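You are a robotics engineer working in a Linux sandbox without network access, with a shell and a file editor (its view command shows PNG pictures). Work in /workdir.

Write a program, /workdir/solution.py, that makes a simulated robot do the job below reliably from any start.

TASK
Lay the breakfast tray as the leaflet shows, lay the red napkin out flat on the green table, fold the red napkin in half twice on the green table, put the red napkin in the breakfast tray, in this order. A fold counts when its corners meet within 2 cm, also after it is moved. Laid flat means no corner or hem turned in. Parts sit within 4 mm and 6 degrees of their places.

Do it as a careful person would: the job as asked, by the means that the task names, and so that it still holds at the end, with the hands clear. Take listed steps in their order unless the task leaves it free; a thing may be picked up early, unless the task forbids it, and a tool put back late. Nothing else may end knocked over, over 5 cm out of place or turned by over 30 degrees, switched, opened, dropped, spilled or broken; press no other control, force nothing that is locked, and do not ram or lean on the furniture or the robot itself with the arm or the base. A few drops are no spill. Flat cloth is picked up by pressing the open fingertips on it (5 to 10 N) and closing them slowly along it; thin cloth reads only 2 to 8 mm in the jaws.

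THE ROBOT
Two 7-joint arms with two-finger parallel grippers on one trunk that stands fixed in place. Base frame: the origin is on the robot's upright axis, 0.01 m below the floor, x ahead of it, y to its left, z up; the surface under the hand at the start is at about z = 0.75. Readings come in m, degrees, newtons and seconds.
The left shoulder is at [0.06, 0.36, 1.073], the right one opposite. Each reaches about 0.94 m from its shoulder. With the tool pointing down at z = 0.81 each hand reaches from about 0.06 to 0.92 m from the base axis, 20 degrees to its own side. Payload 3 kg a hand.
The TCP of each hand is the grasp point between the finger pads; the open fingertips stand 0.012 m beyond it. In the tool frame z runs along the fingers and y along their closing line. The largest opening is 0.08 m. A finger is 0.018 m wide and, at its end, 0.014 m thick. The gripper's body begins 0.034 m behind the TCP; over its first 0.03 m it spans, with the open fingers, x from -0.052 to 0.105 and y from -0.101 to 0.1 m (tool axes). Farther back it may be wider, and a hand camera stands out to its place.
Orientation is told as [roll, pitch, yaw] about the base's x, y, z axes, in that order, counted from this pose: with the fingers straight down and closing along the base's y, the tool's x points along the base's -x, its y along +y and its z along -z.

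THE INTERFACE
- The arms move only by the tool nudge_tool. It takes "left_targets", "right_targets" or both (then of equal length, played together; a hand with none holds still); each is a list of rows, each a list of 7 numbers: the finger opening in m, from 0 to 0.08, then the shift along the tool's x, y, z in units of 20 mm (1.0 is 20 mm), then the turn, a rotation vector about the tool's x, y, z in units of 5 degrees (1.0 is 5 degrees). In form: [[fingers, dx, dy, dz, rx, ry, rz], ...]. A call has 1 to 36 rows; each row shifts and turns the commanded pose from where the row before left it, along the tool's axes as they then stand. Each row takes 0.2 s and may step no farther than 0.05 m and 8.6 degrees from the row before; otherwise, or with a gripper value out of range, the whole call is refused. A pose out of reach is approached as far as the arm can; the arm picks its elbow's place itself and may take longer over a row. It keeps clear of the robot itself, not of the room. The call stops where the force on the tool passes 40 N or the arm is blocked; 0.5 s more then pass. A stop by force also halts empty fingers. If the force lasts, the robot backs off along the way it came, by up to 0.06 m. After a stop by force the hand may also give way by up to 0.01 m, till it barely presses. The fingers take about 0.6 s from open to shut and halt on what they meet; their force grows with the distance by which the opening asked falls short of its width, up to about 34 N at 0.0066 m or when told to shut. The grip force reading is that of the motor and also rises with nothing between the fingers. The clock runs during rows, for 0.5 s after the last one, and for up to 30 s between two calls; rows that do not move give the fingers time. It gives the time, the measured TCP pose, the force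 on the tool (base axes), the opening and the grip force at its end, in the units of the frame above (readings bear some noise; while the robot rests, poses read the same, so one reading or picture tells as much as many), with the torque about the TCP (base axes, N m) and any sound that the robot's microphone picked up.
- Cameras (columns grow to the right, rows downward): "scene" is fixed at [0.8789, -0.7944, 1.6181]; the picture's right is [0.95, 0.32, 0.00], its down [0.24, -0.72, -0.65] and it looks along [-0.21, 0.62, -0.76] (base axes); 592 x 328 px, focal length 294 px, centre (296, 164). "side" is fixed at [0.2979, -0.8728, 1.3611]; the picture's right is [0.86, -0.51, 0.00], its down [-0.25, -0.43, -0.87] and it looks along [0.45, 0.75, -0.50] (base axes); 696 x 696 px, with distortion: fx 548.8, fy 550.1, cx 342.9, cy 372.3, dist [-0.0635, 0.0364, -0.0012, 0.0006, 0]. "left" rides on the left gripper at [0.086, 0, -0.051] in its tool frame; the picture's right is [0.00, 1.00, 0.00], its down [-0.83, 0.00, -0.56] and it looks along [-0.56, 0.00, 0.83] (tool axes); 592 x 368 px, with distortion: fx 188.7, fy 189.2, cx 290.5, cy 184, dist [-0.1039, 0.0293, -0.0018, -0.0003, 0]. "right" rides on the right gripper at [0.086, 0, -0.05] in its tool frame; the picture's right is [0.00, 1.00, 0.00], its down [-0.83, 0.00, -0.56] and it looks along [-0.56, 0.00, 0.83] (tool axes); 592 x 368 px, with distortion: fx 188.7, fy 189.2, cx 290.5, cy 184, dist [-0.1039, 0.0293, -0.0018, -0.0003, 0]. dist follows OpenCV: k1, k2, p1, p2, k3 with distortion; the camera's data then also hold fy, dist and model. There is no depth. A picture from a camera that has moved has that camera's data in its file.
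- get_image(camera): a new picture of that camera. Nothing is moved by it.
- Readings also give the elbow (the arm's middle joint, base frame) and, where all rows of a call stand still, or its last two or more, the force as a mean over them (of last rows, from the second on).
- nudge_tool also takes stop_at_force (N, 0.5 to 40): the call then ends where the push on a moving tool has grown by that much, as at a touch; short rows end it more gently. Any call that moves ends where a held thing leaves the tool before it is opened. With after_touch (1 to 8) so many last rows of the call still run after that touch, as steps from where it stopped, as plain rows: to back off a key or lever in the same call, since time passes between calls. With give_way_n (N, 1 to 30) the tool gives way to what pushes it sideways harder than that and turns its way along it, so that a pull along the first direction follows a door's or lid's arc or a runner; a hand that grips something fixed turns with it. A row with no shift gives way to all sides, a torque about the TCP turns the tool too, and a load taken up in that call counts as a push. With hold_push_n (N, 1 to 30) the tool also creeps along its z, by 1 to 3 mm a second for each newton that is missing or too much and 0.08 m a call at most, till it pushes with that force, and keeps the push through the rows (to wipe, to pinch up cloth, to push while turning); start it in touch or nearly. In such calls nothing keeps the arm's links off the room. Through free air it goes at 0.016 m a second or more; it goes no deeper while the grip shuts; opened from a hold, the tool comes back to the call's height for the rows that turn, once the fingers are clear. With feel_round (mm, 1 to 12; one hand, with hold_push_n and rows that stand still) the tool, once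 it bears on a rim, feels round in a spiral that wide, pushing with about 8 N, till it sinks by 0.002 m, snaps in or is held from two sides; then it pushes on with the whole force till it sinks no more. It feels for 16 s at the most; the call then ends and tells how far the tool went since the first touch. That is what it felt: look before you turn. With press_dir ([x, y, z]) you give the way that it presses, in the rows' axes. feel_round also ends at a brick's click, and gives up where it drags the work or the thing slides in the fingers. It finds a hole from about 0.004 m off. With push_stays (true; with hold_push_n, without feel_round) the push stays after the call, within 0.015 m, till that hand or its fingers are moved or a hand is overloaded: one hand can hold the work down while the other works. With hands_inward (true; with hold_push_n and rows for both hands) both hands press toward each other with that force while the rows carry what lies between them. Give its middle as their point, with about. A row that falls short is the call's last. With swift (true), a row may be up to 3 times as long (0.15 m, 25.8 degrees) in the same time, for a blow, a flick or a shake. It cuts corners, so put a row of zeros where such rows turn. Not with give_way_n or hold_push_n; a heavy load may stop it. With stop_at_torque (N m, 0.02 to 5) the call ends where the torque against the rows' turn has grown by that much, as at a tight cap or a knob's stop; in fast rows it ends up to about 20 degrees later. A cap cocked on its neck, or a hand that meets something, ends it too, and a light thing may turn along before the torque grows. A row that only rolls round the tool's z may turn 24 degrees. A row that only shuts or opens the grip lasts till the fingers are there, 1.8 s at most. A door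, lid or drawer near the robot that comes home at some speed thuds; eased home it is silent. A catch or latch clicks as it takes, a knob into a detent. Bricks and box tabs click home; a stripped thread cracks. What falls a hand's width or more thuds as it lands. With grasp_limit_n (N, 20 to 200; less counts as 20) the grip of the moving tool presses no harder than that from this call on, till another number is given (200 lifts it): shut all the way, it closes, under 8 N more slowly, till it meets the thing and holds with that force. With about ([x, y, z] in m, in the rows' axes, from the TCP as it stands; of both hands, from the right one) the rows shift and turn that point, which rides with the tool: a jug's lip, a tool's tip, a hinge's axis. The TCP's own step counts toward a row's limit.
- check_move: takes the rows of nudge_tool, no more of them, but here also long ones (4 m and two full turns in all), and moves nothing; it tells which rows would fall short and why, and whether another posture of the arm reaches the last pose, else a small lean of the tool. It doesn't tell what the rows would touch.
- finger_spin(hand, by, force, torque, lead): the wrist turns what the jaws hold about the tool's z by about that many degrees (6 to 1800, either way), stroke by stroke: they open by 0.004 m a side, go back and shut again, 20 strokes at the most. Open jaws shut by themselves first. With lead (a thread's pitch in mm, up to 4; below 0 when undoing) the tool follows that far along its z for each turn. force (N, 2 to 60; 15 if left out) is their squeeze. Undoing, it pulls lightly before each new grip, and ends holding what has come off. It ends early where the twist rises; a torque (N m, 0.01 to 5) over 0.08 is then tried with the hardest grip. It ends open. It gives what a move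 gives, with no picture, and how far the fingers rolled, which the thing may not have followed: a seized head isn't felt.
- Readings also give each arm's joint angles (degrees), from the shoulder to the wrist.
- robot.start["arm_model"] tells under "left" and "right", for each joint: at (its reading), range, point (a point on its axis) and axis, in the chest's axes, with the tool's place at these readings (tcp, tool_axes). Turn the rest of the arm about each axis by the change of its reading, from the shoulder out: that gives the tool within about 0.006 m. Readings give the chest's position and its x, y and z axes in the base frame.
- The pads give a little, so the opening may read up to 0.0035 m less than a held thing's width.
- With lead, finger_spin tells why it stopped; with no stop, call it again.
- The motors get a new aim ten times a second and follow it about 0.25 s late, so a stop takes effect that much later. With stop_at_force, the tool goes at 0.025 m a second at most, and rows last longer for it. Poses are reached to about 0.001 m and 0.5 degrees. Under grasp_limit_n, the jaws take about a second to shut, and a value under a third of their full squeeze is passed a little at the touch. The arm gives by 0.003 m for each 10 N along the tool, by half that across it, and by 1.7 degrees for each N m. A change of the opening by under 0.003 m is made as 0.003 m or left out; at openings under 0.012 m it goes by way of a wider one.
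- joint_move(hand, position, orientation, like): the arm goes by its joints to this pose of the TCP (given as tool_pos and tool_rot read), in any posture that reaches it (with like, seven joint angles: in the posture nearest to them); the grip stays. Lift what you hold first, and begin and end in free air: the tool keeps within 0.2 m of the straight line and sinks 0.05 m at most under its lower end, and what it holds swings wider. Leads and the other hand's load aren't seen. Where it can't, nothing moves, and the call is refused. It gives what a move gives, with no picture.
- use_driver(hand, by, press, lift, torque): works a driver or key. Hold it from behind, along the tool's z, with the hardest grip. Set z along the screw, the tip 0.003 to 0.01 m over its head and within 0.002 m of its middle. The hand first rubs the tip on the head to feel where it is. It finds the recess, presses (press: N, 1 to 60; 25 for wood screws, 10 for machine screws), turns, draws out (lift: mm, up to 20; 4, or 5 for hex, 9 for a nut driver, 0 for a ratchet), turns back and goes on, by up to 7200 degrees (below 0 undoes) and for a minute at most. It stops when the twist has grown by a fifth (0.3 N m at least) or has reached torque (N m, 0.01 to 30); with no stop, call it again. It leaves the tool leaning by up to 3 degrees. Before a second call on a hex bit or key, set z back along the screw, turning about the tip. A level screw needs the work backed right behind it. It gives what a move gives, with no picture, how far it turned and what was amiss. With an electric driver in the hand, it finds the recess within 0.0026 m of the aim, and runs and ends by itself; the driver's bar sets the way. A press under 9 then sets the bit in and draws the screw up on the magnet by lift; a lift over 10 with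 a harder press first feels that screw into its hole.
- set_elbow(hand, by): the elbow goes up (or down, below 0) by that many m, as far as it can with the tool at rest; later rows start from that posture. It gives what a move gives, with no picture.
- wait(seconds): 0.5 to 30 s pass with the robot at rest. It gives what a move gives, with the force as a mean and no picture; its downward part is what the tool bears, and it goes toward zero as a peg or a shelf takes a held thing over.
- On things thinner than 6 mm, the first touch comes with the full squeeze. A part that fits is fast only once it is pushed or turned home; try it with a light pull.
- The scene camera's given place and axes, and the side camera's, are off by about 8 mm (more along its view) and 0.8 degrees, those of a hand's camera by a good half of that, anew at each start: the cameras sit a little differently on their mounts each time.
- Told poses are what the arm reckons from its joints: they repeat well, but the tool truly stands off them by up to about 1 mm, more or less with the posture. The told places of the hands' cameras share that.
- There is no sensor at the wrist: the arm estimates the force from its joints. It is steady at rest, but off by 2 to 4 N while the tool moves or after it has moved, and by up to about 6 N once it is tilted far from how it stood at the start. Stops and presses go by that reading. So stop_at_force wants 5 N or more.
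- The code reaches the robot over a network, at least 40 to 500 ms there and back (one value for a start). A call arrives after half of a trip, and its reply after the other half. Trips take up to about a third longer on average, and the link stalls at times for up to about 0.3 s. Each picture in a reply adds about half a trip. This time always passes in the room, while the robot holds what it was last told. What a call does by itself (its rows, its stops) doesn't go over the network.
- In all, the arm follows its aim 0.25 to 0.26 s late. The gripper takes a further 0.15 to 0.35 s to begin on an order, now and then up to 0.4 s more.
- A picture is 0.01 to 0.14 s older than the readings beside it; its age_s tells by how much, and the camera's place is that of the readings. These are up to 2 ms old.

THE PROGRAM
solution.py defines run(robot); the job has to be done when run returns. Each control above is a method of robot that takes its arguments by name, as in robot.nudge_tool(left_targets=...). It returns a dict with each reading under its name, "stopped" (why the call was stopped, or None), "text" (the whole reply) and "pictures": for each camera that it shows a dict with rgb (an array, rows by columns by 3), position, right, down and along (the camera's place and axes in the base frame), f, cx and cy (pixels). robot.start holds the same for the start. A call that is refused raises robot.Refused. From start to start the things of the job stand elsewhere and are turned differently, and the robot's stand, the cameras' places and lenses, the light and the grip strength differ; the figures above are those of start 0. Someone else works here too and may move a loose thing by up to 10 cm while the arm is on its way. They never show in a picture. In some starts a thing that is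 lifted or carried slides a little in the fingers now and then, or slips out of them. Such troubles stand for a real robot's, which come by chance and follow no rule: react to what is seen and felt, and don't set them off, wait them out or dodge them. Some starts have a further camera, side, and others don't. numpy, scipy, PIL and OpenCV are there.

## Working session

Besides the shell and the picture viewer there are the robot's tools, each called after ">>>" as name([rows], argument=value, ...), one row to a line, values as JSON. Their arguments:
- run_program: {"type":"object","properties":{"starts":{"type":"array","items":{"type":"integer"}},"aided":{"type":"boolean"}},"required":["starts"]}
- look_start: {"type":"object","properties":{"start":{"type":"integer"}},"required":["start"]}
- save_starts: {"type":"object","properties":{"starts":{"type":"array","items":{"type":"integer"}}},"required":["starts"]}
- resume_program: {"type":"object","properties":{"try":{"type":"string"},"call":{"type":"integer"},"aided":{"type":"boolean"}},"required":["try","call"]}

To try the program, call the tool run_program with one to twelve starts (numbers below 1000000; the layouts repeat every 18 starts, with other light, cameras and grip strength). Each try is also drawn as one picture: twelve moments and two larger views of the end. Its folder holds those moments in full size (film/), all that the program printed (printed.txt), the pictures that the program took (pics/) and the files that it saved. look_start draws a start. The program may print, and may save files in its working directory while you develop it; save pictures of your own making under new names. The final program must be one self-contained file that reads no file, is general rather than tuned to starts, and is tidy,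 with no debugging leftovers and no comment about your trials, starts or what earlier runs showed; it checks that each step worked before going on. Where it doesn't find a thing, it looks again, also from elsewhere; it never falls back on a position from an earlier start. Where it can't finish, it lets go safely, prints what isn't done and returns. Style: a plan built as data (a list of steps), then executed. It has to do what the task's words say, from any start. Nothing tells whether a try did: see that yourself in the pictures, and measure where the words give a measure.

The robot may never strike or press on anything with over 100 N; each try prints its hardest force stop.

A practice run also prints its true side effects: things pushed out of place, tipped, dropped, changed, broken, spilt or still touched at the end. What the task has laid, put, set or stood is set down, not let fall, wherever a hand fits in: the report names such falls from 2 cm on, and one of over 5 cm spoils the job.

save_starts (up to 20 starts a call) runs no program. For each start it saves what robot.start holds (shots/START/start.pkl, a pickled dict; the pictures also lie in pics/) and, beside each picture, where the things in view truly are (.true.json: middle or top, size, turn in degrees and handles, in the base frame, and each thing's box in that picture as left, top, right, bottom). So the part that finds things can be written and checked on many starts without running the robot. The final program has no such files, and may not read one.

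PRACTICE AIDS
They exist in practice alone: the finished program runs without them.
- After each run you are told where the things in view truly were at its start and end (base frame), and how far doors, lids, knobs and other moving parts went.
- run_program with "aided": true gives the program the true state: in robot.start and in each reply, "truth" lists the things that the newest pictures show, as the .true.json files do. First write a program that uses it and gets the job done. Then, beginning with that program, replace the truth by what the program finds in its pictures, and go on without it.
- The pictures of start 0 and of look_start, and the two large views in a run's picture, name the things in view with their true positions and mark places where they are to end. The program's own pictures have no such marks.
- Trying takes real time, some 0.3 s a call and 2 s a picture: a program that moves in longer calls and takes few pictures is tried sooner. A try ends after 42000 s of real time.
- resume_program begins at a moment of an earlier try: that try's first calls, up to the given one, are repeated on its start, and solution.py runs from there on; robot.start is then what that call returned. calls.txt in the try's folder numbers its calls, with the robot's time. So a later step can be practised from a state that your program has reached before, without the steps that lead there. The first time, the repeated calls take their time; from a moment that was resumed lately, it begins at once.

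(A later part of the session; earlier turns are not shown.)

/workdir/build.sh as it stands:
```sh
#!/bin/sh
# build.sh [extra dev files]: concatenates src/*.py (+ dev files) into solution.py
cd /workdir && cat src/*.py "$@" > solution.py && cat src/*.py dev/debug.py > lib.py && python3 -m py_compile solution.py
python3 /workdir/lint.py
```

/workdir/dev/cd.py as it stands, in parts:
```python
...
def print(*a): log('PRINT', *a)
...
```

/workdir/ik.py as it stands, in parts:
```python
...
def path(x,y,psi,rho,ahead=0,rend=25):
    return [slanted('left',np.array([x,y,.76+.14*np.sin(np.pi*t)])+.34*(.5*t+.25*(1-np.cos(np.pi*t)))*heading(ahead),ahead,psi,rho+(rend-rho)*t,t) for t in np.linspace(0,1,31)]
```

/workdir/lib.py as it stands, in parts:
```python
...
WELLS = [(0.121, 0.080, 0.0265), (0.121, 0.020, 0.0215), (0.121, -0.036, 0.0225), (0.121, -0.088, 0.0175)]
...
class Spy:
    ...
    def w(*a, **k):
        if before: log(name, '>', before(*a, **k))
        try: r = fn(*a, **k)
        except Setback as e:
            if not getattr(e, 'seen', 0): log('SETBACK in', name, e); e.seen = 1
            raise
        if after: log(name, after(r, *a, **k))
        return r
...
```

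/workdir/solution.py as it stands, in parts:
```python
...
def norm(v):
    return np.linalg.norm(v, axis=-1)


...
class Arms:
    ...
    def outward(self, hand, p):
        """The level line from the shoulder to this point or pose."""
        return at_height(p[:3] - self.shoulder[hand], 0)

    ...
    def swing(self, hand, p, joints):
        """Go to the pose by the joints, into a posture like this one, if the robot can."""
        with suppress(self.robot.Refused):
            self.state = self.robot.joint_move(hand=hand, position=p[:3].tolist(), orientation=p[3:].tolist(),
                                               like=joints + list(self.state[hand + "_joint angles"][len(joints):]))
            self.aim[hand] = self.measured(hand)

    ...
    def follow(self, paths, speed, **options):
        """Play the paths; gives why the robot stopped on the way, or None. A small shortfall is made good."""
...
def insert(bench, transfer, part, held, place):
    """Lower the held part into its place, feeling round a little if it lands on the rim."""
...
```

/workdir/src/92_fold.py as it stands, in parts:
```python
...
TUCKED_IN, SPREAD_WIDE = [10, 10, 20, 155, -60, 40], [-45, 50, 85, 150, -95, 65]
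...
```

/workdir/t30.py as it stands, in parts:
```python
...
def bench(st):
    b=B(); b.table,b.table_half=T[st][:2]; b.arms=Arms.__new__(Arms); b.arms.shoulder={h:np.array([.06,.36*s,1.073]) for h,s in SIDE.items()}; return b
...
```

```bash
cd /workdir && sed -n 1,60p src/10_base.py && cat src/70_parts.py && awk 'length>120 {print FILENAME": "FNR": "$0}' src/*.py
```

```text
"""Lay the breakfast tray, then spread the napkin, fold it twice and put it in the tray.

The job is the list PLAN at the end of this file. Lengths are in metres and angles in degrees.
A tool pose is [x, y, z, roll, pitch, yaw] as the robot reads it; a frame is a 4 x 4 matrix.
"""
from collections import namedtuple
from contextlib import suppress
from copy import copy
from functools import cached_property
from itertools import combinations, islice, product

import cv2
import numpy as np
from scipy import ndimage
from scipy.optimize import least_squares
from scipy.spatial.distance import cdist
from scipy.spatial.transform import Rotation

HANDS = ("left", "right")
UP = np.array([0.0, 0.0, 1.0])


class Setback(Exception):
    """An attempt did not work out; the step may be tried again."""


class Blocked(Setback):
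    """An arm did not get where it was sent."""


class Undone(Setback):
    """The napkin has to be laid out afresh."""


# ---------------------------------------------------------------- geometry

def norm(v):
    return np.linalg.norm(v, axis=-1)


def unit(v):
    return v / np.maximum(norm(v), 1e-12)[..., None]


def heading(angle):
    """The level unit vector that points that many degrees left of the base's x."""
    return np.array([np.cos(np.radians(angle)), np.sin(np.radians(angle)), 0.0])


def bearing(v):
    return np.degrees(np.arctan2(v[1], v[0]))


def wrapped(angle, middle=0.0, period=360.0):
    return (angle - middle + period / 2) % period - period / 2 + middle


def angle_between(a, b):
    return np.degrees(np.arccos(np.clip(np.sum(unit(a) * unit(b), -1), -1, 1)))

# ---------------------------------------------------------------- laying the tray

# A grasp is a way to have a part in the fingers: the hand's lean against the part's axis,
# where along that axis the fingers grip, and how far short of it they stay.
Grasp = namedtuple("Grasp", "slant along short")
Hold = namedtuple("Hold", "cost pose")
Transfer = namedtuple("Transfer", "cost hand take give goal")
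SLANTS = range(-140, 160, 5)
EGG_IN_CUP = 0.038
HOVER = 0.075
SLACK, SNUG, SHALLOW = 0.02, 0.009, 0.009
SEARCH_RINGS = (0.0017, 60), (0.0035, 45), (0.0053, 30)
LIKELY = 0.2


def is_upright(where):
    return where[2, 2] > 0.7


def grasps(part, slants=SLANTS, makeshifts=False):
    """Grasps near the part's top; the makeshifts, for a part that lies badly, are near its foot or shallow."""
    grips = product((part.grip, -part.grip), (0, SHALLOW)) if makeshifts else [(part.grip, 0)]
    return [Grasp(slant, *grip) for grip, slant in product(grips, slants)]


def places_to_search(bench, on_tray_too):
    """Patches of ground round whatever looks neither like the table, the napkin nor the tray."""
    chart = bench.chart
    things = chart.closest["foreign"] & (chart.distance_to(bench.tall | bench.on_tray) > 0.008)
    if on_tray_too:
        things |= bench.on_tray & ~chart.closest["wood"] & ~chart.closest["red"]
    free = np.all([norm((chart.points - bench.parts[part][:3, 3])[..., :2]) > 0.034 for part in bench.laid], axis=0)
    ground = chart.points + UP * bench.ground[..., None]
    places = [ground[free & (chart.distance_to(patch) < 0.018)] for patch in patches(chart.opened(things, 0.007))]
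    return [spots for spots in places if len(spots)][:12]


def note_parts(bench, found):
    """Take up the parts just found. Any other one counts as still there unless its place is bare or taken."""
    for part, where in list(bench.parts.items()):
        taken = any(norm(its_frame[:2, 3] - where[:2, 3]) < 0.03 for its_frame in found.values())
        if part not in bench.laid and (taken or bench.chart.read(bench.chart.bare, where[:3, 3])):
            del bench.parts[part]
    bench.parts.update(found)


def locate(bench, part):
    """Find the part: from further standpoints, lying down and on the tray if need be."""
    loose = [p for p in PARTS if p not in bench.laid]
    for standpoints, least in zip(STANDPOINTS, (0.29, 0.25, LIKELY)):
        bench.survey(standpoints)
        for anywhere in (False, True):
            found = find_parts(bench.views, places_to_search(bench, anywhere), loose, least, anywhere)
            note_parts(bench, found)
            if part in found and (anywhere or len(found) == len(loose)):
                return
    raise Setback(f"the {part.name} is nowhere to be seen")


def is_covered(bench, part):
    """Whether the napkin hides some of the part from every side."""
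    colours = [view.colours(placed(bench.parts[part], 0.8 * part.skin)) for view in bench.views]
    return min((c["red"].mean() for c in colours if c["seen"].mean() > 0.9), default=0) > 0.04


def hold_cost(bench, hand, part, where, p, slack):
    """How awkward it is to have the part in the fingers in this pose; infinite if it can't be done."""
    ease = min(bench.arms.ease(hand, p), bench.arms.ease(hand, raised(p, HOVER)))
    if ease < 0 or bench.clearance(placed(bench.arms.wrist_frame(hand, p), UNDER_WRIST)) < 0:
        return np.inf
    tool, chart = tool_frame(p), bench.chart
    body = placed(tool, HAND_BODY) - 0.004 * UP
    tips = placed(tool, np.vstack([finger_points(2 * part.radius + s) for s in (0, slack)]))
    whole = np.vstack([body, tips])
    if bench.clearance(whole) < 0.0005 or placed(inverse(tool) @ where, part.skin)[:, 2].min() < -PALM:
        return np.inf
    return (sum(bench.clearance(whole, berth) < 0.0005 for berth in (1, 2))
            + 2 * (bench.clearance(placed(tool, LINE_OF_SIGHT)) < 0)
            + 100 * max(0.006 - bench.clearance(body), 0) + 30 * max(0.03 - ease, 0)
            + 6 * chart.read(chart.cloth, tips).mean() ** 0.5
            + 2 * (chart.read(chart.cloth, body) * (body[:, 2] < bench.top + HEAP)).mean() ** 0.5
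            + abs(p[4]) / 25 + abs(p[5] - MIDDLE_YAW[hand] / 2) / 300 + 2 * bench.times_tried(p))


def holds(bench, hand, part, where, choice, slack):
    """For each grasp of the choice, the best pose in which the hand fits round the part in this frame."""
    if is_upright(where):
        sides = [(yaw, 0.0) for yaw in bearing(bench.tray[:, 0]) + np.arange(0, 360, 15)]
    else:
        sides = [(bearing(where[:, 2]), part.lying[0]), (bearing(where[:, 2]) + 180, -part.lying[0])]
    best = {}
    for (yaw, tilt), grasp in product(sides, choice):
        if -50 <= grasp.slant + tilt <= 65:
            p = bench.arms.unwound(hand, pose(placed(where, grasp.along * UP), yaw, grasp.slant + tilt))
            p[:3] = placed(tool_frame(p), -grasp.short * UP)
            cost = hold_cost(bench, hand, part, where, p, slack) + 2 * (grasp.along < 0) + 3 * (grasp.short > 0)
            if cost < (best[grasp].cost if grasp in best else np.inf):
                best[grasp] = Hold(cost, p)
    return best


def cheapest(hand, takes, gives, goal):
    return min((Transfer(takes[grasp].cost + gives[grasp].cost, hand, takes[grasp].pose, gives[grasp].pose, goal)
                for grasp in takes if grasp in gives), key=lambda transfer: transfer.cost, default=None)


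def free_spots(bench, part):
    """Bare places on the table that both hands reach, the roomiest first."""
    chart = bench.chart
    taken = np.pad(((bench.heights[0] > 0) | chart.cloth)[1:-1, 1:-1], 1, constant_values=True)
    room, points = chart.distance_to(taken)[::6, ::6], chart.points[::6, ::6]
    roomy = room > part.radius + 0.015
    merits = [min(r, 0.09, *(2 * bench.arms.ease(hand, pose(p + UP * 0.04)) for hand in HANDS))
              - 0.02 * norm(p - bench.tray[:3, 3]) for r, p in zip(room[roomy], points[roomy])]
    spots = []
    for p in points[roomy][np.argsort(merits)[::-1]]:
        if all(norm(p - q) > 0.05 for q in spots):
            spots.append(p)
    return spots[:10]


def relays(bench, part, takes, stops, finals):
    """Transfers to those of the stops from which the part can be brought on into one of the final holds."""
    for stop in stops:
        onward = [cheapest(hand, holds(bench, hand, part, stop, finals[hand], SLACK), finals[hand], None)
                  for hand in HANDS]
        for hand in HANDS if any(onward) else ():
            choice = sorted(takes[hand], key=lambda grasp: takes[hand][grasp].cost)
            if is_upright(stop) == is_upright(bench.parts[part]):
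                choice = choice[:4]
            first = cheapest(hand, takes[hand], holds(bench, hand, part, stop, choice, SLACK), stop)
            if first:
                yield first._replace(cost=first.cost + min(t.cost for t in onward if t) + 1)


def plan_transfer(bench, part, goal):
    """The next move of the part: to the goal, else to a spot from which it can be taken on; or None."""
    bench.note_heights(without=part)
    where = bench.parts[part]
    takes, finals = ({hand: holds(bench, hand, part, *wanted) for hand in HANDS}
                     for wanted in ((where, grasps(part, makeshifts=not is_upright(where)), SLACK),
                                    (goal, grasps(part, SLANTS if part is EGG else [0]), SNUG)))
    options = list(filter(None, (cheapest(hand, takes[hand], finals[hand], goal) for hand in HANDS)))
    if any(takes.values()) and not any(option.cost < (9 if part is EGG else 4) for option in options):
        spots = free_spots(bench, part)
        standing = [on_surface(part, spot) for spot in spots]
        lying = [on_surface(part, spot, direction) for spot in spots for direction in range(0, 360, 30)]
        options += relays(bench, part, takes, lying if part is EGG else standing, finals)
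        if standing and not options:
            stood_up = {hand: holds(bench, hand, part, standing[0], grasps(part), SLACK) for hand in HANDS}
            options += relays(bench, part, takes, lying, stood_up)
    return min(options, key=lambda transfer: transfer.cost, default=None)


def close_in(bench, hand, part, take):
    """Hover over the part till it is seen to stay where it is expected; gives the pose to take it in."""
    arms = bench.arms
    planned = bench.parts[part]
    arms.gap[hand] = 2 * part.radius + SLACK
    bench.send(hand, raised(take, HOVER))
    for looks in range(4):
        view, before = arms.look(hand), bench.parts[part]
        _, where = best_shift([view], part.outline, before, square_of_shifts(0.015, 0.001))
        where = refined([view], part.outline, where, [0.004, 0.004, 0, 0, 0, 0 if is_upright(where) else 20], (3, 2, 2))
        if likeness([view], part, where) < LIKELY or norm(where[:3, 3] - planned[:3, 3]) > 0.014:
            raise Setback(f"the {part.name} is no longer where it was")
        bench.parts[part] = where
        if looks and norm(where[:3, 3] - before[:3, 3]) < 0.002:
            turn = 0 if is_upright(where) else wrapped(bearing(where[:, 2]) - bearing(planned[:, 2]))
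            return carried(take, level_frame(where[:3, 3], turn) @ level_frame(-planned[:3, 3]))
    raise Setback(f"the {part.name} does not keep still")


def pick_up(bench, hand, part, take):
    """Grip the part; gives its frame in the tool's."""
    arms = bench.arms
    bench.tried.append(take)
    take = close_in(bench, hand, part, take)
    where = bench.parts[part]
    along = placed(inverse(where), take[:3])[2]
    arms.go(hand, at_height(take, placed(where, part.skin)[:, 2].max() + FINGERTIP + 0.006))
    if arms.touch(hand, take, 9, 0.025):
        raise Setback(f"the hand met something on its way down to the {part.name}")
    if abs(arms.shut(hand) - part.width_at(along) + 0.001) > 0.005:
        raise Setback(f"the fingers did not close on the {part.name}")
    bench.tried = []
    view = arms.look(hand)
    across = view.tool[:3, 1]
    where = shifted(where, np.r_[across * ((view.tool[:3, 3] - placed(where, along * UP)) @ across), 0, 0, 0])
    _, where = best_shift([view], part.outline, where, square_of_shifts(0.005, 0.0005))
    where = refined([view], part.outline, where, [0.002, 0.002, 0, 0, 0, 0 if is_upright(where) else 2])
    return inverse(view.tool) @ where


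def check_hold(bench, hand, part, held, view):
    """The part's frame in the tool's, measured anew if it has slid in the fingers."""
    if bench.arms.opening(hand) < 0.015:
        raise Setback(f"the {part.name} slipped out of the fingers")
    tool = view.tool
    slides = square_of_shifts(0.012, 0.001)[:, [0, 2, 1]] @ tool[:3, :3].T
    _, where = best_shift([view], part.outline, tool @ held, slides)
    where = refined([view], part.outline, where, [0.003] * 3 + [0 if part is EGG else 4] * 3, (6, 4, 2))
    gain = support([view], part.outline, where)[0] - support([view], part.outline, tool @ held)[0]
    return inverse(tool) @ where if gain > 0.15 else held


def pose_to_put(near, held, goal):
    """The tool pose closest to near that has the held part on the goal's axis, at its place."""
    axis = (tool_frame(near) @ held)[:3, 2]
    turn = unit(np.cross(axis, goal[:3, 2])) * angle_between(axis, goal[:3, 2])
    rotation = shifted(tool_frame(near), np.r_[0, 0, 0, turn])[:3, :3]
    return tool_pose(frame(rotation, goal[:3, 3] - rotation @ held[:3, 3]))


def carry(bench, transfer, part, above):
    """Lift the gripped part and bring it to that far above its goal."""
    arms, hand, height = bench.arms, transfer.hand, 0.1 + part.height / 2 + part.grip
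    bench.parts.pop(part, None)
    arms.go(hand, bench.aloft(hand, arms.aim[hand], height), speed=0.08)
    bench.travel({hand: raised(transfer.give, above)}, height, 0.2)


def let_go(bench, hand, part):
    arms = bench.arms
    arms.jaws({hand: 2 * part.radius + SNUG}, rows=3)
    arms.go(hand, raised(arms.aim[hand], HOVER), speed=0.08)


def set_aside(bench, transfer, part, held):
    """Set the held part down on the table."""
    arms, hand = bench.arms, transfer.hand
    carry(bench, transfer, part, 0.03)
    give = pose_to_put(transfer.give, check_hold(bench, hand, part, held, arms.look(hand)), transfer.goal)
    arms.go(hand, raised(give, 0.006), speed=0.08)
    arms.touch(hand, raised(give, -0.006), 5, 0.008)
    let_go(bench, hand, part)
    bench.parts[part] = transfer.goal


def seat(bench, part, place):
    """The frame that the part is to have: in the well of that number, or in that other part."""
    if isinstance(place, Part):
        return level_frame(bench.parts[place][:3, 3] + UP * EGG_IN_CUP)
    return on_surface(part, placed(bench.tray, [*WELLS[place][:2], TRAY_FLOOR]))


def seat_depth(part):
    return (CUP.height + EGG.height) / 2 - EGG_IN_CUP if part is EGG else TRAY_TOP - TRAY_FLOOR


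def check_tray(bench, view, part, where):
    """Make sure that the tray has not been moved, by what shows of it past this part and the laid ones."""
    for screen, its_frame in [(part, where)] + [(p, bench.parts[p]) for p in bench.laid]:
        view.ignore(placed(its_frame, screen.skin))
    on_edges, shown = view.support(tray_outline, bench.tray, square_of_shifts(0.002, 0.001))
    if shown.min() > 0.15 and on_edges.max() < 0.33 * shown.min():
        raise Setback("the tray is no longer where it was")


def insert(bench, transfer, part, held, place):
    """Lower the held part into its place, feeling round a little if it lands on the rim."""
    arms, hand = bench.arms, transfer.hand
    depth = seat_depth(part)
    carry(bench, transfer, part, depth + 0.025)
    nudges = [np.zeros(3)] + [r * heading(a) for r, step in SEARCH_RINGS for a in range(0, 360, step)]
    for tries, nudge in enumerate(nudges):
        if tries % 3 == 0:
            view = arms.look(hand)
            held = check_hold(bench, hand, part, held, view)
            check_tray(bench, view, part, view.tool @ held)
        give = pose_to_put(transfer.give, held, seat(bench, part, place)) + np.r_[nudge, 0, 0, 0]
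        arms.go(hand, at_height(give, arms.aim[hand][2]), raised(give, depth + 0.004), speed=0.05)
        arms.touch(hand, raised(give, -0.006), 6, 0.01)
        if arms.measured(hand)[2] < give[2] + 0.006:
            return let_go(bench, hand, part)
        arms.go(hand, raised(give, depth + 0.012), speed=0.05)
    raise Setback(f"the {part.name} does not go into its place")


def seen_in_seat(bench, part, place, hand):
    """The frame in which the part shows in its place. An egg may sit askew, so it is viewed from the side."""
    arms = bench.arms
    views, top = [arms.look(hand)], part.sunk(seat_depth(part))
    goal = seat(bench, part, place)
    for yaw in (0, 80) if part is EGG else ():
        yaw += bearing(bench.tray[:, 0])
        arms.go(hand, pose(goal[:3, 3] + 0.07 * UP - 0.015 * heading(yaw), yaw, -20))
        views.append(arms.look(hand))
    _, where = best_shift(views, top.outline, goal, square_of_shifts(0.008, 0.001))
    spread = [0.003, 0.003, 0.003, 10, 10, 0] if part is EGG else [0.003, 0.003, 0, 0, 0, 0]
    where = refined(views, top.outline, where, spread, (5, 3, 2))
    if likeness(views, top, where) < LIKELY or norm(where[:2, 3] - goal[:2, 3]) > 0.009:
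        raise Setback(f"the {part.name} does not sit in its place")
    return where


def make_room(bench, part):
    """Set the nearest loose neighbour of the part aside."""
    distances = {p: norm(where[:3, 3] - bench.parts[part][:3, 3]) for p, where in bench.parts.items()}
    for neighbour in sorted(set(bench.parts) - bench.laid - {part}, key=distances.get):
        for spot in free_spots(bench, neighbour)[:3] if distances[neighbour] < 0.16 else ():
            transfer = plan_transfer(bench, neighbour, on_surface(neighbour, spot, 0 if neighbour is EGG else None))
            if transfer:
                return set_aside(bench, transfer, neighbour, pick_up(bench, transfer.hand, neighbour, transfer.take))
    raise Setback(f"no hand can take the {part.name} where it is")


def lay_part(bench, part, place):
    """Put the part in its place on the tray, by way of a spot on the table if need be."""
    locate(bench, part)
    if is_covered(bench, part):
        uncover(bench, part)
        locate(bench, part)
    for _ in range(6):
        origin, goal = bench.parts[part], seat(bench, part, place)
        transfer = plan_transfer(bench, part, goal)
        if not transfer:
            make_room(bench, part)
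            continue
        held = pick_up(bench, transfer.hand, part, transfer.take)
        try:
            if transfer.goal is not goal:
                set_aside(bench, transfer, part, held)
                continue
            insert(bench, transfer, part, held, place)
            bench.parts[part] = seen_in_seat(bench, part, place, transfer.hand)
        except Setback:
            bench.arms.rest(1.5)
            if bench.arms.shut(transfer.hand) > 0.015:
                set_aside(bench, transfer._replace(give=transfer.take, goal=origin), part, held)
            raise
        if angle_between(bench.parts[part][:3, 2], UP) < 4:
            return bench.laid.add(part)
    raise Setback(f"the {part.name} does not sit straight")


src/60_bench.py: 167:         """Bring the hands apart and up, and the arms into a plain posture. A wrist bent backward rises only outstretched."""
src/92_fold.py: 152:             arms.swing(hand, arms.aim[hand], SPREAD_WIDE if norm(arms.outward(hand, flip.site[:, 3])) > 0.35 else TUCKED_IN)
src/95_plan.py: 33:             arms.follow({hand: [arms.aim[hand] + np.r_[(bench.napkin - middle)[:2], 0, 0, 0, 0]] for hand in holding}, 0.1)
```

```bash
cd /workdir && cat > /tmp/e.py <<'E'
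import sys; sys.path.insert(0,'/workdir'); from ed import *
sub('src/60_bench.py','''        """Bring the hands apart and up, and the arms into a plain posture. A wrist bent backward rises only outstretched."""''','''        """Bring the hands apart and up, and the arms into a plain posture.

        A wrist that is bent backward rises only outstretched.
        """''')
sub('src/92_fold.py','''            arms.swing(hand, arms.aim[hand], SPREAD_WIDE if norm(arms.outward(hand, flip.site[:, 3])) > 0.35 else TUCKED_IN)''','''            stretch = norm(arms.outward(hand, flip.site[:, 3]))
            arms.swing(hand, arms.aim[hand], SPREAD_WIDE if stretch > 0.35 else TUCKED_IN)''')
sub('src/95_plan.py','''            arms.follow({hand: [arms.aim[hand] + np.r_[(bench.napkin - middle)[:2], 0, 0, 0, 0]] for hand in holding}, 0.1)''','''            shift = np.r_[(bench.napkin - middle)[:2], 0, 0, 0, 0]
            arms.follow({hand: [arms.aim[hand] + shift] for hand in holding}, 0.1)''')
E
python3 /tmp/e.py; ./build.sh; wc -l solution.py; grep -n "open(\|pickle\|truth\|start [0-9]" solution.py; cp -r src src_old15; cp solution.py sol_155.py
```

```text
2475 solution.py
```

>>> run_program(starts=[144,145,146,147,148,149,150,151,152,153], aided=false)

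```text
start 144: the program ran to its end; ended at 1312 s after 544 calls; force stops 0; side effects: none; picture: runs/155_start144/film.png
truly, at the start (base frame, m): blue juice glass middle [0.636, 0.372, 0.773], turned 84.0 degrees; white egg cup middle [0.741, 0.224, 0.758], turned 115.0 degrees; small honey jar middle [0.476, 0.151, 0.755], turned 161.0 degrees; salt shaker middle [0.774, 0.345, 0.764], turned -172.0 degrees; white egg middle [0.527, 0.315, 0.752], turned -96.0 degrees; red napkin middle [0.654, 0.116, 0.753], its own corners [[0.615, 0.212, 0.732], [0.565, 0.089, 0.736], [0.684, -0.049, 0.732], [0.732, 0.235, 0.789]], 33% lying open; green table top [0.765, 0.029, 0.732], turned -89.0 degrees; breakfast tray top [0.586, -0.299, 0.738], turned -89.0 degrees; breakfast tray middle [0.62, -0.299, 0.741], turned -89.0 degrees; egg rest middle [0.509, 0.435, 0.739], turned -89.0 degrees; breakfast tray leaflet middle [0.965, -0.214, 0.864], turned -88.0 degrees
truly, at the end (base frame, m): blue juice glass middle [0.741, -0.217, 0.779], turned 75.0 degrees; white egg cup middle [0.742, -0.277, 0.764], turned 31.0 degrees; small honey jar middle [0.742, -0.333, 0.761], turned -154.0 degrees; salt shaker middle [0.742, -0.385, 0.77], turned -130.0 degrees; white egg middle [0.742, -0.277, 0.802], turned -149.0 degrees; red napkin middle [0.585, -0.298, 0.741], its own corners [[0.494, -0.209, 0.741], [0.49, -0.216, 0.739], [0.493, -0.215, 0.738], [0.491, -0.217, 0.741]], 25% lying open; green table top [0.765, 0.029, 0.732], turned -89.0 degrees; breakfast tray top [0.587, -0.299, 0.738], turned -89.0 degrees; egg rest middle [0.509, 0.435, 0.739], turned -89.0 degrees
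lay the napkin out flat: the fingers did not catch the napkin

start 145: the program ran to its end; ended at 6003 s after 2622 calls; force stops 0; side effects: none; picture: runs/155_start145/film.png
truly, at the start (base frame, m): blue juice glass middle [0.432, -0.012, 0.79], turned -88.0 degrees; white egg cup middle [0.528, 0.131, 0.775], turned -163.0 degrees; small honey jar middle [0.364, 0.11, 0.772], turned -6.0 degrees; salt shaker middle [0.704, 0.238, 0.781], turned -78.0 degrees; white egg middle [0.684, 0.071, 0.768], turned 84.0 degrees; red napkin middle [0.61, -0.161, 0.769], its own corners [[0.535, -0.102, 0.75], [0.519, -0.187, 0.753], [0.594, -0.206, 0.773], [0.702, -0.129, 0.749]], 27% lying open; green table top [0.661, -0.168, 0.749], turned -78.0 degrees; breakfast tray top [0.546, -0.524, 0.755], turned -78.0 degrees; breakfast tray middle [0.579, -0.517, 0.758], turned -78.0 degrees; egg rest middle [0.333, 0.183, 0.756], turned -78.0 degrees; breakfast tray leaflet middle [0.883, -0.365, 0.881], turned -80.0 degrees
truly, at the end (base frame, m): blue juice glass middle [0.682, -0.414, 0.796], turned -88.0 degrees; white egg cup middle [0.694, -0.473, 0.781], turned 107.0 degrees; small honey jar middle [0.706, -0.528, 0.778], turned 54.0 degrees; salt shaker middle [0.716, -0.58, 0.787], turned -19.0 degrees; white egg middle [0.694, -0.473, 0.819], turned 162.0 degrees; red napkin middle [0.544, -0.525, 0.758], its own corners [[0.44, -0.454, 0.757], [0.444, -0.464, 0.758], [0.437, -0.451, 0.755], [0.439, -0.455, 0.756]], 25% lying open; green table top [0.661, -0.168, 0.749], turned -78.0 degrees; breakfast tray top [0.546, -0.524, 0.755], turned -78.0 degrees; breakfast tray middle [0.579, -0.517, 0.758], turned -78.0 degrees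; egg rest middle [0.333, 0.183, 0.756], turned -78.0 degrees
lay the napkin out flat: the napkin does not lie flat
lay the napkin out flat: the fingers did not catch the napkin
check the second fold: the fold is askew
lay the napkin out flat: the fingers did not catch the napkin
lay the napkin out flat: the fingers did not catch the napkin
lay the napkin out flat: the fingers did not catch the napkin
lay the napkin out flat: the fingers did not catch the napkin
lay the napkin out flat: the fingers did not catch the napkin
lay the napkin out flat: the fingers did not catch the napkin
lay the napkin out flat: the fingers did not catch the napkin
check the first fold: the fold is askew
lay the napkin out flat: the fingers did not catch the napkin
lay the napkin out flat: the fingers did not catch the napkin
lay the napkin out flat: the napkin does not lie flat

start 146: the program ran to its end; ended at 4154 s after 2003 calls; force stops 0; side effects: none; picture: runs/155_start146/film.png
truly, at the start (base frame, m): blue juice glass middle [0.664, 0.347, 0.787], turned 133.0 degrees; white egg cup middle [0.365, 0.269, 0.772], turned -88.0 degrees; small honey jar middle [0.519, 0.188, 0.769], turned -82.0 degrees; salt shaker middle [0.419, 0.339, 0.778], turned 140.0 degrees; white egg middle [0.505, 0.316, 0.766], turned 120.0 degrees; red napkin middle [0.552, 0.026, 0.769], its own corners [[0.478, 0.083, 0.755], [0.459, -0.001, 0.752], [0.544, -0.014, 0.772], [0.612, 0.093, 0.747]], 26% lying open; green table top [0.636, -0.012, 0.746], turned -80.0 degrees; breakfast tray top [0.51, -0.363, 0.752], turned -80.0 degrees; breakfast tray middle [0.543, -0.358, 0.755], turned -80.0 degrees; egg rest middle [0.321, 0.35, 0.753], turned -80.0 degrees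; breakfast tray leaflet middle [0.868, -0.227, 0.879], turned -77.0 degrees
truly, at the end (base frame, m): blue juice glass middle [0.649, -0.26, 0.793], turned 133.0 degrees; white egg cup middle [0.658, -0.318, 0.778], turned 167.0 degrees; small honey jar middle [0.669, -0.374, 0.775], turned -7.0 degrees; salt shaker middle [0.678, -0.426, 0.784], turned -160.0 degrees; white egg middle [0.658, -0.318, 0.817], turned 159.0 degrees; red napkin middle [0.508, -0.362, 0.756], its own corners [[0.409, -0.287, 0.754], [0.405, -0.287, 0.753], [0.405, -0.294, 0.756], [0.406, -0.287, 0.755]], 24% lying open; green table top [0.636, -0.012, 0.746], turned -80.0 degrees; breakfast tray top [0.51, -0.363, 0.752], turned -80.0 degrees; egg rest middle [0.321, 0.35, 0.753], turned -80.0 degrees; breakfast tray middle [0.543, -0.358, 0.755], turned -80.0 degrees
lay the napkin out flat: the fingers did not catch the napkin
lay the napkin out flat: the fingers did not catch the napkin
lay the napkin out flat: the fingers did not catch the napkin
lay the napkin out flat: the fingers did not catch the napkin
check the first fold: the corners do not meet
lay the napkin out flat: the fingers did not catch the napkin
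lay the napkin out flat: the fingers did not catch the napkin
lay the napkin out flat: the fingers did not catch the napkin
lay the napkin out flat: the fingers did not catch the napkin
lay the napkin out flat: the fingers did not catch the napkin
lay the napkin out flat: the fingers did not catch the napkin
lay the napkin out flat: the fingers did not catch the napkin
lay the napkin out flat: the fingers did not catch the napkin
lay the napkin out flat: the napkin does not lie flat

start 147: the program ran to its end; ended at 3070 s after 1370 calls; force stops 0; side effects: none; picture: runs/155_start147/film.png
truly, at the start (base frame, m): blue juice glass middle [0.718, 0.259, 0.789], turned -34.0 degrees; white egg cup middle [0.408, 0.208, 0.774], turned -177.0 degrees; small honey jar middle [0.521, 0.165, 0.771], turned 128.0 degrees; salt shaker middle [0.303, 0.174, 0.78], turned 156.0 degrees; white egg middle [0.591, 0.225, 0.768], turned -167.0 degrees; red napkin middle [0.551, -0.111, 0.77], its own corners [[0.526, 0.005, 0.769], [0.463, -0.12, 0.752], [0.529, -0.16, 0.773], [0.643, -0.103, 0.749]], 26% lying open; green table top [0.6, -0.063, 0.748], turned -87.0 degrees; breakfast tray top [0.432, -0.397, 0.754], turned -87.0 degrees; breakfast tray leaflet middle [0.792, -0.306, 0.881], turned -89.0 degrees; breakfast tray middle [0.466, -0.395, 0.757], turned -87.0 degrees; egg rest middle [0.331, 0.334, 0.755], turned -87.0 degrees
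truly, at the end (base frame, m): blue juice glass middle [0.583, -0.31, 0.795], turned -35.0 degrees; white egg cup middle [0.586, -0.369, 0.78], turned 93.0 degrees; small honey jar middle [0.589, -0.427, 0.777], turned 174.0 degrees; salt shaker middle [0.59, -0.479, 0.786], turned -159.0 degrees; white egg middle [0.586, -0.369, 0.819], turned 153.0 degrees; red napkin middle [0.429, -0.397, 0.757], its own corners [[0.341, -0.313, 0.76], [0.339, -0.31, 0.757], [0.338, -0.31, 0.758], [0.345, -0.306, 0.758]], 25% lying open; green table top [0.6, -0.063, 0.748], turned -87.0 degrees; breakfast tray top [0.432, -0.397, 0.754], turned -87.0 degrees; breakfast tray middle [0.466, -0.395, 0.757], turned -87.0 degrees; egg rest middle [0.331, 0.334, 0.755], turned -87.0 degrees
lay the napkin out flat: the napkin does not lie flat
lay the napkin out flat: the fingers did not catch the napkin
put the napkin in the tray: the fold is askew
lay the napkin out flat: the fingers did not catch the napkin

start 148: the program ran to its end; ended at 1941 s after 971 calls; force stops 0; side effects: none; picture: runs/155_start148/film.png
truly, at the start (base frame, m): blue juice glass middle [0.539, 0.211, 0.779], turned -38.0 degrees; white egg cup middle [0.732, 0.215, 0.764], turned -127.0 degrees; small honey jar middle [0.532, 0.292, 0.761], turned -101.0 degrees; salt shaker middle [0.619, 0.324, 0.77], turned -69.0 degrees; white egg middle [0.762, 0.307, 0.758], turned -45.0 degrees; red napkin middle [0.632, -0.028, 0.76], its own corners [[0.583, 0.066, 0.739], [0.535, -0.026, 0.747], [0.603, -0.159, 0.739], [0.708, 0.007, 0.739]], 28% lying open; green table top [0.744, -0.025, 0.738], turned -96.0 degrees; breakfast tray top [0.527, -0.329, 0.744], turned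 -96.0 degrees; breakfast tray middle [0.561, -0.333, 0.747], turned -96.0 degrees; egg rest middle [0.538, 0.409, 0.745], turned -96.0 degrees
truly, at the end (base frame, m): blue juice glass middle [0.69, -0.269, 0.785], turned -41.0 degrees; white egg cup middle [0.683, -0.327, 0.77], turned -113.0 degrees; small honey jar middle [0.677, -0.383, 0.767], turned -56.0 degrees; salt shaker middle [0.671, -0.435, 0.776], turned -23.0 degrees; white egg middle [0.683, -0.327, 0.809], turned 144.0 degrees; red napkin middle [0.525, -0.33, 0.748], its own corners [[0.45, -0.235, 0.746], [0.45, -0.228, 0.746], [0.45, -0.234, 0.75], [0.447, -0.228, 0.745]], 25% lying open; green table top [0.744, -0.025, 0.738], turned -96.0 degrees; breakfast tray top [0.527, -0.332, 0.744], turned -96.0 degrees; egg rest middle [0.538, 0.409, 0.745], turned -96.0 degrees; breakfast tray middle [0.56, -0.335, 0.747], turned -96.0 degrees
stand the egg cup in the tray: stopped in row 6 (left hand): the held thing left the tool; the commanded pose is now the measured one
stand the salt shaker in the tray: the arm fell short
lay the napkin out flat: stopped in row 15 (left hand): the held thing left the tool; the commanded pose is now the measured one
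put the napkin in the tray: the corners do not meet

start 149: the program ran to its end; ended at 12071 s after 5482 calls; force stops 0; side effects: none; picture: runs/155_start149/film.png
truly, at the start (base frame, m): blue juice glass middle [0.608, 0.106, 0.789], turned 62.0 degrees; white egg cup middle [0.808, 0.168, 0.774], turned 113.0 degrees; small honey jar middle [0.694, 0.241, 0.771], turned -146.0 degrees; salt shaker middle [0.564, 0.214, 0.78], turned -49.0 degrees; white egg middle [0.412, 0.123, 0.768], turned 116.0 degrees; red napkin middle [0.566, -0.08, 0.768], its own corners [[0.534, 0.01, 0.752], [0.477, -0.071, 0.75], [0.527, -0.112, 0.773], [0.64, -0.084, 0.748]], 25% lying open; green table top [0.666, -0.147, 0.748], turned -101.0 degrees; breakfast tray top [0.422, -0.43, 0.754], turned -101.0 degrees; breakfast tray middle [0.455, -0.437, 0.757], turned -101.0 degrees; breakfast tray leaflet middle [0.816, -0.408, 0.88], turned -103.0 degrees; egg rest middle [0.5, 0.304, 0.755], turned -101.0 degrees
truly, at the end (base frame, m): blue juice glass middle [0.589, -0.382, 0.795], turned 61.0 degrees; white egg cup middle [0.578, -0.44, 0.78], turned -8.0 degrees; small honey jar middle [0.568, -0.496, 0.777], turned -116.0 degrees; salt shaker middle [0.557, -0.547, 0.786], turned -19.0 degrees; white egg middle [0.579, -0.44, 0.818], turned 139.0 degrees; red napkin middle [0.419, -0.429, 0.757], its own corners [[0.361, -0.316, 0.759], [0.357, -0.317, 0.754], [0.354, -0.328, 0.761], [0.366, -0.318, 0.76]], 26% lying open; green table top [0.666, -0.147, 0.748], turned -101.0 degrees; breakfast tray top [0.422, -0.43, 0.754], turned -101.0 degrees; breakfast tray middle [0.456, -0.437, 0.757], turned -101.0 degrees; egg rest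 middle [0.499, 0.309, 0.755], turned -108.0 degrees
lay the napkin out flat: the fingers did not catch the napkin
lay the napkin out flat: the napkin does not lie flat
lay the napkin out flat: the fingers did not catch the napkin
lay the napkin out flat: stopped in row 4 (left hand): the held thing left the tool; the commanded pose is now the measured one
lay the napkin out flat: the fingers did not catch the napkin
check the first fold: the corners do not meet
fold the napkin in half: the napkin has lost its shape
lay the napkin out flat: the napkin does not lie flat
check the first fold: the corners do not meet
lay the napkin out flat: the fingers did not catch the napkin
lay the napkin out flat: the fingers did not catch the napkin
fold the napkin in half: the napkin has lost its shape
fold the napkin in half: the napkin has lost its shape
fold the napkin in half: the napkin has lost its shape
fold the napkin in half: the napkin has lost its shape
fold the napkin in half: the napkin has lost its shape
fold the napkin in half: the napkin has lost its shape
fold the napkin in half: the napkin has lost its shape
fold the napkin in half: the napkin has lost its shape
lay the napkin out flat: the napkin does not lie flat
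check the first fold: the fold is askew
lay the napkin out flat: the fingers did not catch the napkin
put the napkin in the tray: the fold is askew
lay the napkin out flat: the fingers did not catch the napkin
put the napkin in the tray: the fold is askew
lay the napkin out flat: the fingers did not catch the napkin
check the second fold: the corners do not meet
lay the napkin out flat: the fingers did not catch the napkin

start 150: the program ran to its end; ended at 937 s after 460 calls; force stops 0; side effects: none; picture: runs/155_start150/film.png
truly, at the start (base frame, m): blue juice glass middle [0.812, -0.028, 0.783], turned 33.0 degrees; white egg cup middle [0.561, 0.148, 0.768], turned -75.0 degrees; small honey jar middle [0.54, 0.062, 0.765], turned -172.0 degrees; salt shaker middle [0.746, 0.219, 0.774], turned 164.0 degrees; white egg middle [0.477, 0.208, 0.762], turned 14.0 degrees; red napkin middle [0.666, -0.08, 0.765], its own corners [[0.629, 0.014, 0.743], [0.575, -0.072, 0.745], [0.631, -0.118, 0.794], [0.732, -0.069, 0.743]], 25% lying open; green table top [0.704, -0.141, 0.742], turned -100.0 degrees; breakfast tray top [0.468, -0.431, 0.748], turned -100.0 degrees; breakfast tray middle [0.502, -0.437, 0.751], turned -100.0 degrees; breakfast tray leaflet middle [0.872, -0.393, 0.875], turned -99.0 degrees; egg rest middle [0.526, 0.305, 0.749], turned -100.0 degrees
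truly, at the end (base frame, m): blue juice glass middle [0.634, -0.379, 0.789], turned 49.0 degrees; white egg cup middle [0.626, -0.438, 0.774], turned 166.0 degrees; small honey jar middle [0.614, -0.493, 0.771], turned -108.0 degrees; salt shaker middle [0.605, -0.545, 0.78], turned -166.0 degrees; white egg middle [0.626, -0.438, 0.813], turned 140.0 degrees; red napkin middle [0.467, -0.43, 0.752], its own corners [[0.395, -0.328, 0.749], [0.395, -0.329, 0.752], [0.396, -0.324, 0.75], [0.393, -0.33, 0.749]], 25% lying open; green table top [0.704, -0.141, 0.742], turned -100.0 degrees; breakfast tray top [0.468, -0.431, 0.748], turned -100.0 degrees; breakfast tray middle [0.502, -0.437, 0.751], turned -100.0 degrees; egg rest middle [0.526, 0.305, 0.749], turned -100.0 degrees

start 151: the program ran to its end; ended at 3433 s after 1396 calls; force stops 1, the hardest at 46 N; side effects: none; picture: runs/155_start151/film.png
truly, at the start (base frame, m): blue juice glass middle [0.682, 0.247, 0.782], turned -34.0 degrees; white egg cup middle [0.599, 0.129, 0.767], turned 44.0 degrees; small honey jar middle [0.743, 0.007, 0.764], turned -94.0 degrees; salt shaker middle [0.455, 0.145, 0.773], turned -88.0 degrees; white egg middle [0.517, 0.248, 0.761], turned 46.0 degrees; red napkin middle [0.606, -0.141, 0.761], its own corners [[0.62, -0.041, 0.749], [0.515, -0.115, 0.746], [0.532, -0.257, 0.742], [0.705, -0.144, 0.742]], 31% lying open; green table top [0.658, -0.129, 0.741], turned -88.0 degrees; breakfast tray top [0.488, -0.461, 0.747], turned -88.0 degrees; breakfast tray middle [0.522, -0.46, 0.75], turned -88.0 degrees; breakfast tray leaflet middle [0.874, -0.34, 0.874], turned -84.0 degrees; egg rest middle [0.391, 0.27, 0.748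], turned -88.0 degrees
truly, at the end (base frame, m): blue juice glass middle [0.638, -0.375, 0.788], turned -35.0 degrees; white egg cup middle [0.642, -0.436, 0.773], turned -61.0 degrees; small honey jar middle [0.645, -0.491, 0.77], turned -49.0 degrees; salt shaker middle [0.648, -0.543, 0.779], turned -43.0 degrees; white egg middle [0.642, -0.436, 0.812], turned -138.0 degrees; red napkin middle [0.486, -0.461, 0.751], its own corners [[0.403, -0.366, 0.751], [0.399, -0.371, 0.75], [0.395, -0.369, 0.749], [0.402, -0.379, 0.751]], 26% lying open; green table top [0.658, -0.129, 0.741], turned -88.0 degrees; breakfast tray top [0.488, -0.461, 0.747], turned -88.0 degrees; egg rest middle [0.391, 0.27, 0.748], turned -87.0 degrees; breakfast tray middle [0.522, -0.46, 0.75], turned -88.0 degrees
lay the napkin out flat: the napkin does not lie flat
lay the napkin out flat: stopped in row 14 (left hand): the held thing left the tool; the commanded pose is now the measured one
lay the napkin out flat: the fingers did not catch the napkin
lay the napkin out flat: the napkin does not lie flat

start 152: the program ran to its end; ended at 9529 s after 4103 calls; force stops 0; side effects: none; picture: runs/155_start152/film.png
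truly, at the start (base frame, m): blue juice glass middle [0.684, 0.289, 0.789], turned -95.0 degrees; white egg cup middle [0.555, 0.289, 0.774], turned -84.0 degrees; small honey jar middle [0.484, 0.189, 0.771], turned -155.0 degrees; salt shaker middle [0.777, 0.237, 0.78], turned 175.0 degrees; white egg middle [0.412, 0.023, 0.768], turned 4.0 degrees; red napkin middle [0.546, -0.047, 0.769], its own corners [[0.501, 0.039, 0.749], [0.456, -0.044, 0.755], [0.526, -0.077, 0.791], [0.648, -0.014, 0.749]], 27% lying open; green table top [0.648, -0.122, 0.748], turned -95.0 degrees; breakfast tray top [0.436, -0.429, 0.754], turned -95.0 degrees; breakfast tray middle [0.469, -0.432, 0.757], turned -95.0 degrees; egg rest middle [0.435, 0.309, 0.755], turned -95.0 degrees; breakfast tray leaflet middle [0.852, -0.369, 0.881], turned -97.0 degrees
truly, at the end (base frame, m): blue juice glass middle [0.598, -0.364, 0.795], turned -98.0 degrees; white egg cup middle [0.593, -0.423, 0.78], turned 158.0 degrees; small honey jar middle [0.587, -0.478, 0.777], turned -110.0 degrees; salt shaker middle [0.582, -0.532, 0.786], turned -140.0 degrees; white egg middle [0.593, -0.423, 0.819], turned 145.0 degrees; red napkin middle [0.438, -0.43, 0.758], its own corners [[0.358, -0.33, 0.755], [0.365, -0.34, 0.768], [0.363, -0.33, 0.757], [0.361, -0.332, 0.756]], 26% lying open; green table top [0.648, -0.122, 0.748], turned -95.0 degrees; breakfast tray top [0.436, -0.429, 0.754], turned -95.0 degrees; breakfast tray middle [0.469, -0.432, 0.757], turned -95.0 degrees; egg rest middle [0.435, 0.309, 0.755], turned -95.0 degrees
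stand the juice glass in the tray: the juice glass is no longer where it was
lay the napkin out flat: the napkin does not lie flat
lay the napkin out flat: the fingers did not catch the napkin
lay the napkin out flat: the fingers did not catch the napkin
lay the napkin out flat: the fingers did not catch the napkin
lay the napkin out flat: the napkin does not lie flat
check the second fold: the fold is askew
lay the napkin out flat: the fingers did not catch the napkin
lay the napkin out flat: the napkin does not lie flat
check the first fold: the fold is askew
lay the napkin out flat: the napkin does not lie flat
lay the napkin out flat: the fingers did not catch the napkin
lay the napkin out flat: the napkin does not lie flat
put the napkin in the tray: the fold is askew
lay the napkin out flat: the fingers did not catch the napkin
lay the napkin out flat: the fingers did not catch the napkin
fold the napkin in half: the fingers did not catch the hem neatly
lay the napkin out flat: the fingers did not catch the napkin
put the napkin in the tray: the corners do not meet
lay the napkin out flat: the napkin does not lie flat

start 153: the program ran to its end; ended at 1419 s after 663 calls; force stops 0; side effects: none; picture: runs/155_start153/film.png
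truly, at the start (base frame, m): blue juice glass middle [0.584, 0.149, 0.785], turned -14.0 degrees; white egg cup middle [0.763, 0.372, 0.77], turned -86.0 degrees; small honey jar middle [0.684, 0.113, 0.767], turned 65.0 degrees; salt shaker middle [0.529, 0.282, 0.776], turned 170.0 degrees; white egg middle [0.365, 0.164, 0.764], turned 11.0 degrees; red napkin middle [0.54, -0.046, 0.764], its own corners [[0.482, 0.032, 0.745], [0.451, -0.057, 0.747], [0.503, -0.097, 0.753], [0.655, -0.046, 0.745]], 28% lying open; green table top [0.649, -0.058, 0.744], turned -86.0 degrees; breakfast tray top [0.489, -0.396, 0.75], turned -86.0 degrees; breakfast tray middle [0.523, -0.394, 0.753], turned -86.0 degrees; egg rest middle [0.369, 0.332, 0.751], turned -86.0 degrees; breakfast tray leaflet middle [0.883, -0.261, 0.877], turned -88.0 degrees
truly, at the end (base frame, m): blue juice glass middle [0.638, -0.305, 0.791], turned -14.0 degrees; white egg cup middle [0.642, -0.364, 0.776], turned 165.0 degrees; small honey jar middle [0.647, -0.421, 0.773], turned 110.0 degrees; salt shaker middle [0.65, -0.474, 0.782], turned -145.0 degrees; white egg middle [0.642, -0.364, 0.814], turned 153.0 degrees; red napkin middle [0.489, -0.397, 0.754], its own corners [[0.395, -0.315, 0.751], [0.392, -0.324, 0.754], [0.39, -0.312, 0.755], [0.395, -0.317, 0.752]], 25% lying open; green table top [0.649, -0.058, 0.744], turned -86.0 degrees; breakfast tray top [0.489, -0.396, 0.75], turned -86.0 degrees; egg rest middle [0.369, 0.332, 0.751], turned -86.0 degrees; breakfast tray middle [0.523, -0.394, 0.753], turned -86.0 degrees
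stand the egg cup in the tray: the egg cup is no longer where it was
lay the napkin out flat: the fingers did not catch the napkin
```

```bash
cd /workdir && ls runs/155_start149 | head; ls runs/155_start149/pics | wc -l; grep -n "WELLS" src/20_shapes.py
cat > ends.py <<'E'
"""ends.py FILE: measures from pasted end truths: start | glass cup jar shaker egg | corners | tray middle, tray top"""
import sys,numpy as np
from lib import WELLS
for l in open(sys.argv[1]):
    s,parts,o,tray,yaw=eval(l); parts=np.array(parts); o=np.array(o); W=np.array([w[:2] for w in WELLS]+[WELLS[1][:2]])*1e3
    best=min((np.linalg.norm(W@np.array([[np.cos(a),np.sin(a)],[-np.sin(a),np.cos(a)]])+tray[:2]-parts[:,:2],axis=1).round(1).tolist() for a in np.radians(yaw+90+np.linspace(-.5,.5,11))),key=max)
    print(s,'corners',np.linalg.norm(o[:,None]-o,axis=-1).max().round(1),'parts off',best,'z',(parts[:,2]-tray[2]).tolist())
E
cat > /tmp/r155.txt <<'E'
144,[[741,-217,779],[742,-277,764],[742,-333,761],[742,-385,770],[742,-277,802]],[[494,-209,741],[490,-216,739],[493,-215,738],[491,-217,741]],[620.5,-299,741],-89
145,[[682,-414,796],[694,-473,781],[706,-528,778],[716,-580,787],[694,-473,819]],[[440,-454,757],[444,-464,758],[437,-451,755],[439,-455,756]],[579,-517,758],-78
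146,[[649,-260,793],[658,-318,778],[669,-374,775],[678,-426,784],[658,-318,817]],[[409,-287,754],[405,-287,753],[405,-294,756],[406,-287,755]],[543,-358,755],-80
147,[[583,-310,795],[586,-369,780],[589,-427,777],[590,-479,786],[586,-369,819]],[[341,-313,760],[339,-310,757],[338,-310,758],[345,-306,758]],[466,-395,757],-87
148,[[690,-269,785],[683,-327,770],[677,-383,767],[671,-435,776],[683,-327,809]],[[450,-235,746],[450,-228,746],[450,-234,750],[447,-228,745]],[560,-335,747],-96
149,[[589,-382,795],[578,-440,780],[568,-496,777],[557,-547,786],[579,-440,818]],[[361,-316,759],[357,-317,754],[354,-328,761],[366,-318,760]],[456,-437,757],-101
150,[[634,-379,789],[626,-438,774],[614,-493,771],[605,-545,780],[626,-438,813]],[[395,-328,749],[395,-329,752],[396,-324,750],[393,-330,749]],[502,-437,751],-100
151,[[638,-375,788],[642,-436,773],[645,-491,770],[648,-543,779],[642,-436,812]],[[403,-366,751],[399,-371,750],[395,-369,749],[402,-379,751]],[522,-460,750],-88
152,[[598,-364,795],[593,-423,780],[587,-478,777],[582,-532,786],[593,-423,819]],[[358,-330,755],[365,-340,768],[363,-330,757],[361,-332,756]],[469,-432,757],-95
153,[[638,-305,791],[642,-364,776],[647,-421,773],[650,-474,782],[642,-364,814]],[[395,-315,751],[392,-324,754],[390,-312,755],[395,-317,752]],[523,-394,753],-86
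E
python3 ends.py /tmp/r155.txt; for s in 144 145 146 147 148 149 150 151 152 153; do stat -c '%y' runs/155_start$s/film.png; done
```

```text
calls.txt
film
film.png
pics
printed.txt
solution.py
1990
29:WELLS = [(0.121, 0.080, 0.0265), (0.121, 0.020, 0.0215), (0.121, -0.036, 0.0225), (0.121, -0.088, 0.0175)]
65:    rims = [(circle(radius, TRAY_TOP, 28), [x, y, 0]) for x, y, radius in WELLS]
144 corners 8.5 parts off [0.7, 0.9, 0.5, 0.8, 0.9] z [38, 23, 20, 29, 61]
145 corners 15.1 parts off [0.6, 0.5, 1.3, 1.3, 0.5] z [38, 23, 20, 29, 61]
146 corners 8.3 parts off [0.9, 1.1, 0.9, 1.6, 1.1] z [38, 23, 20, 29, 62]
147 corners 8.3 parts off [0.4, 0.7, 1.4, 1.5, 0.7] z [38, 23, 20, 29, 62]
148 corners 8.4 parts off [1.2, 1.3, 1.0, 0.6, 1.3] z [38, 23, 20, 29, 62]
149 corners 15.7 parts off [1.1, 0.7, 0.6, 1.1, 0.6] z [38, 23, 20, 29, 61]
150 corners 6.8 parts off [1.1, 1.4, 1.0, 0.9, 1.4] z [38, 23, 20, 29, 62]
151 corners 13.0 parts off [1.4, 1.3, 0.6, 1.3, 1.3] z [38, 23, 20, 29, 62]
152 corners 17.8 parts off [1.0, 1.7, 1.5, 1.3, 1.7] z [38, 23, 20, 29, 62]
153 corners 12.2 parts off [0.4, 1.2, 0.7, 1.1, 1.2] z [38, 23, 20, 29, 61]
1970-01-01 00:00:00.000000000 +0000
1970-01-01 00:00:00.000000000 +0000
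1970-01-01 00:00:00.000000000 +0000
1970-01-01 00:00:00.000000000 +0000
1970-01-01 00:00:00.000000000 +0000
1970-01-01 00:00:00.000000000 +0000
1970-01-01 00:00:00.000000000 +0000
1970-01-01 00:00:00.000000000 +0000
1970-01-01 00:00:00.000000000 +0000
1970-01-01 00:00:00.000000000 +0000
```

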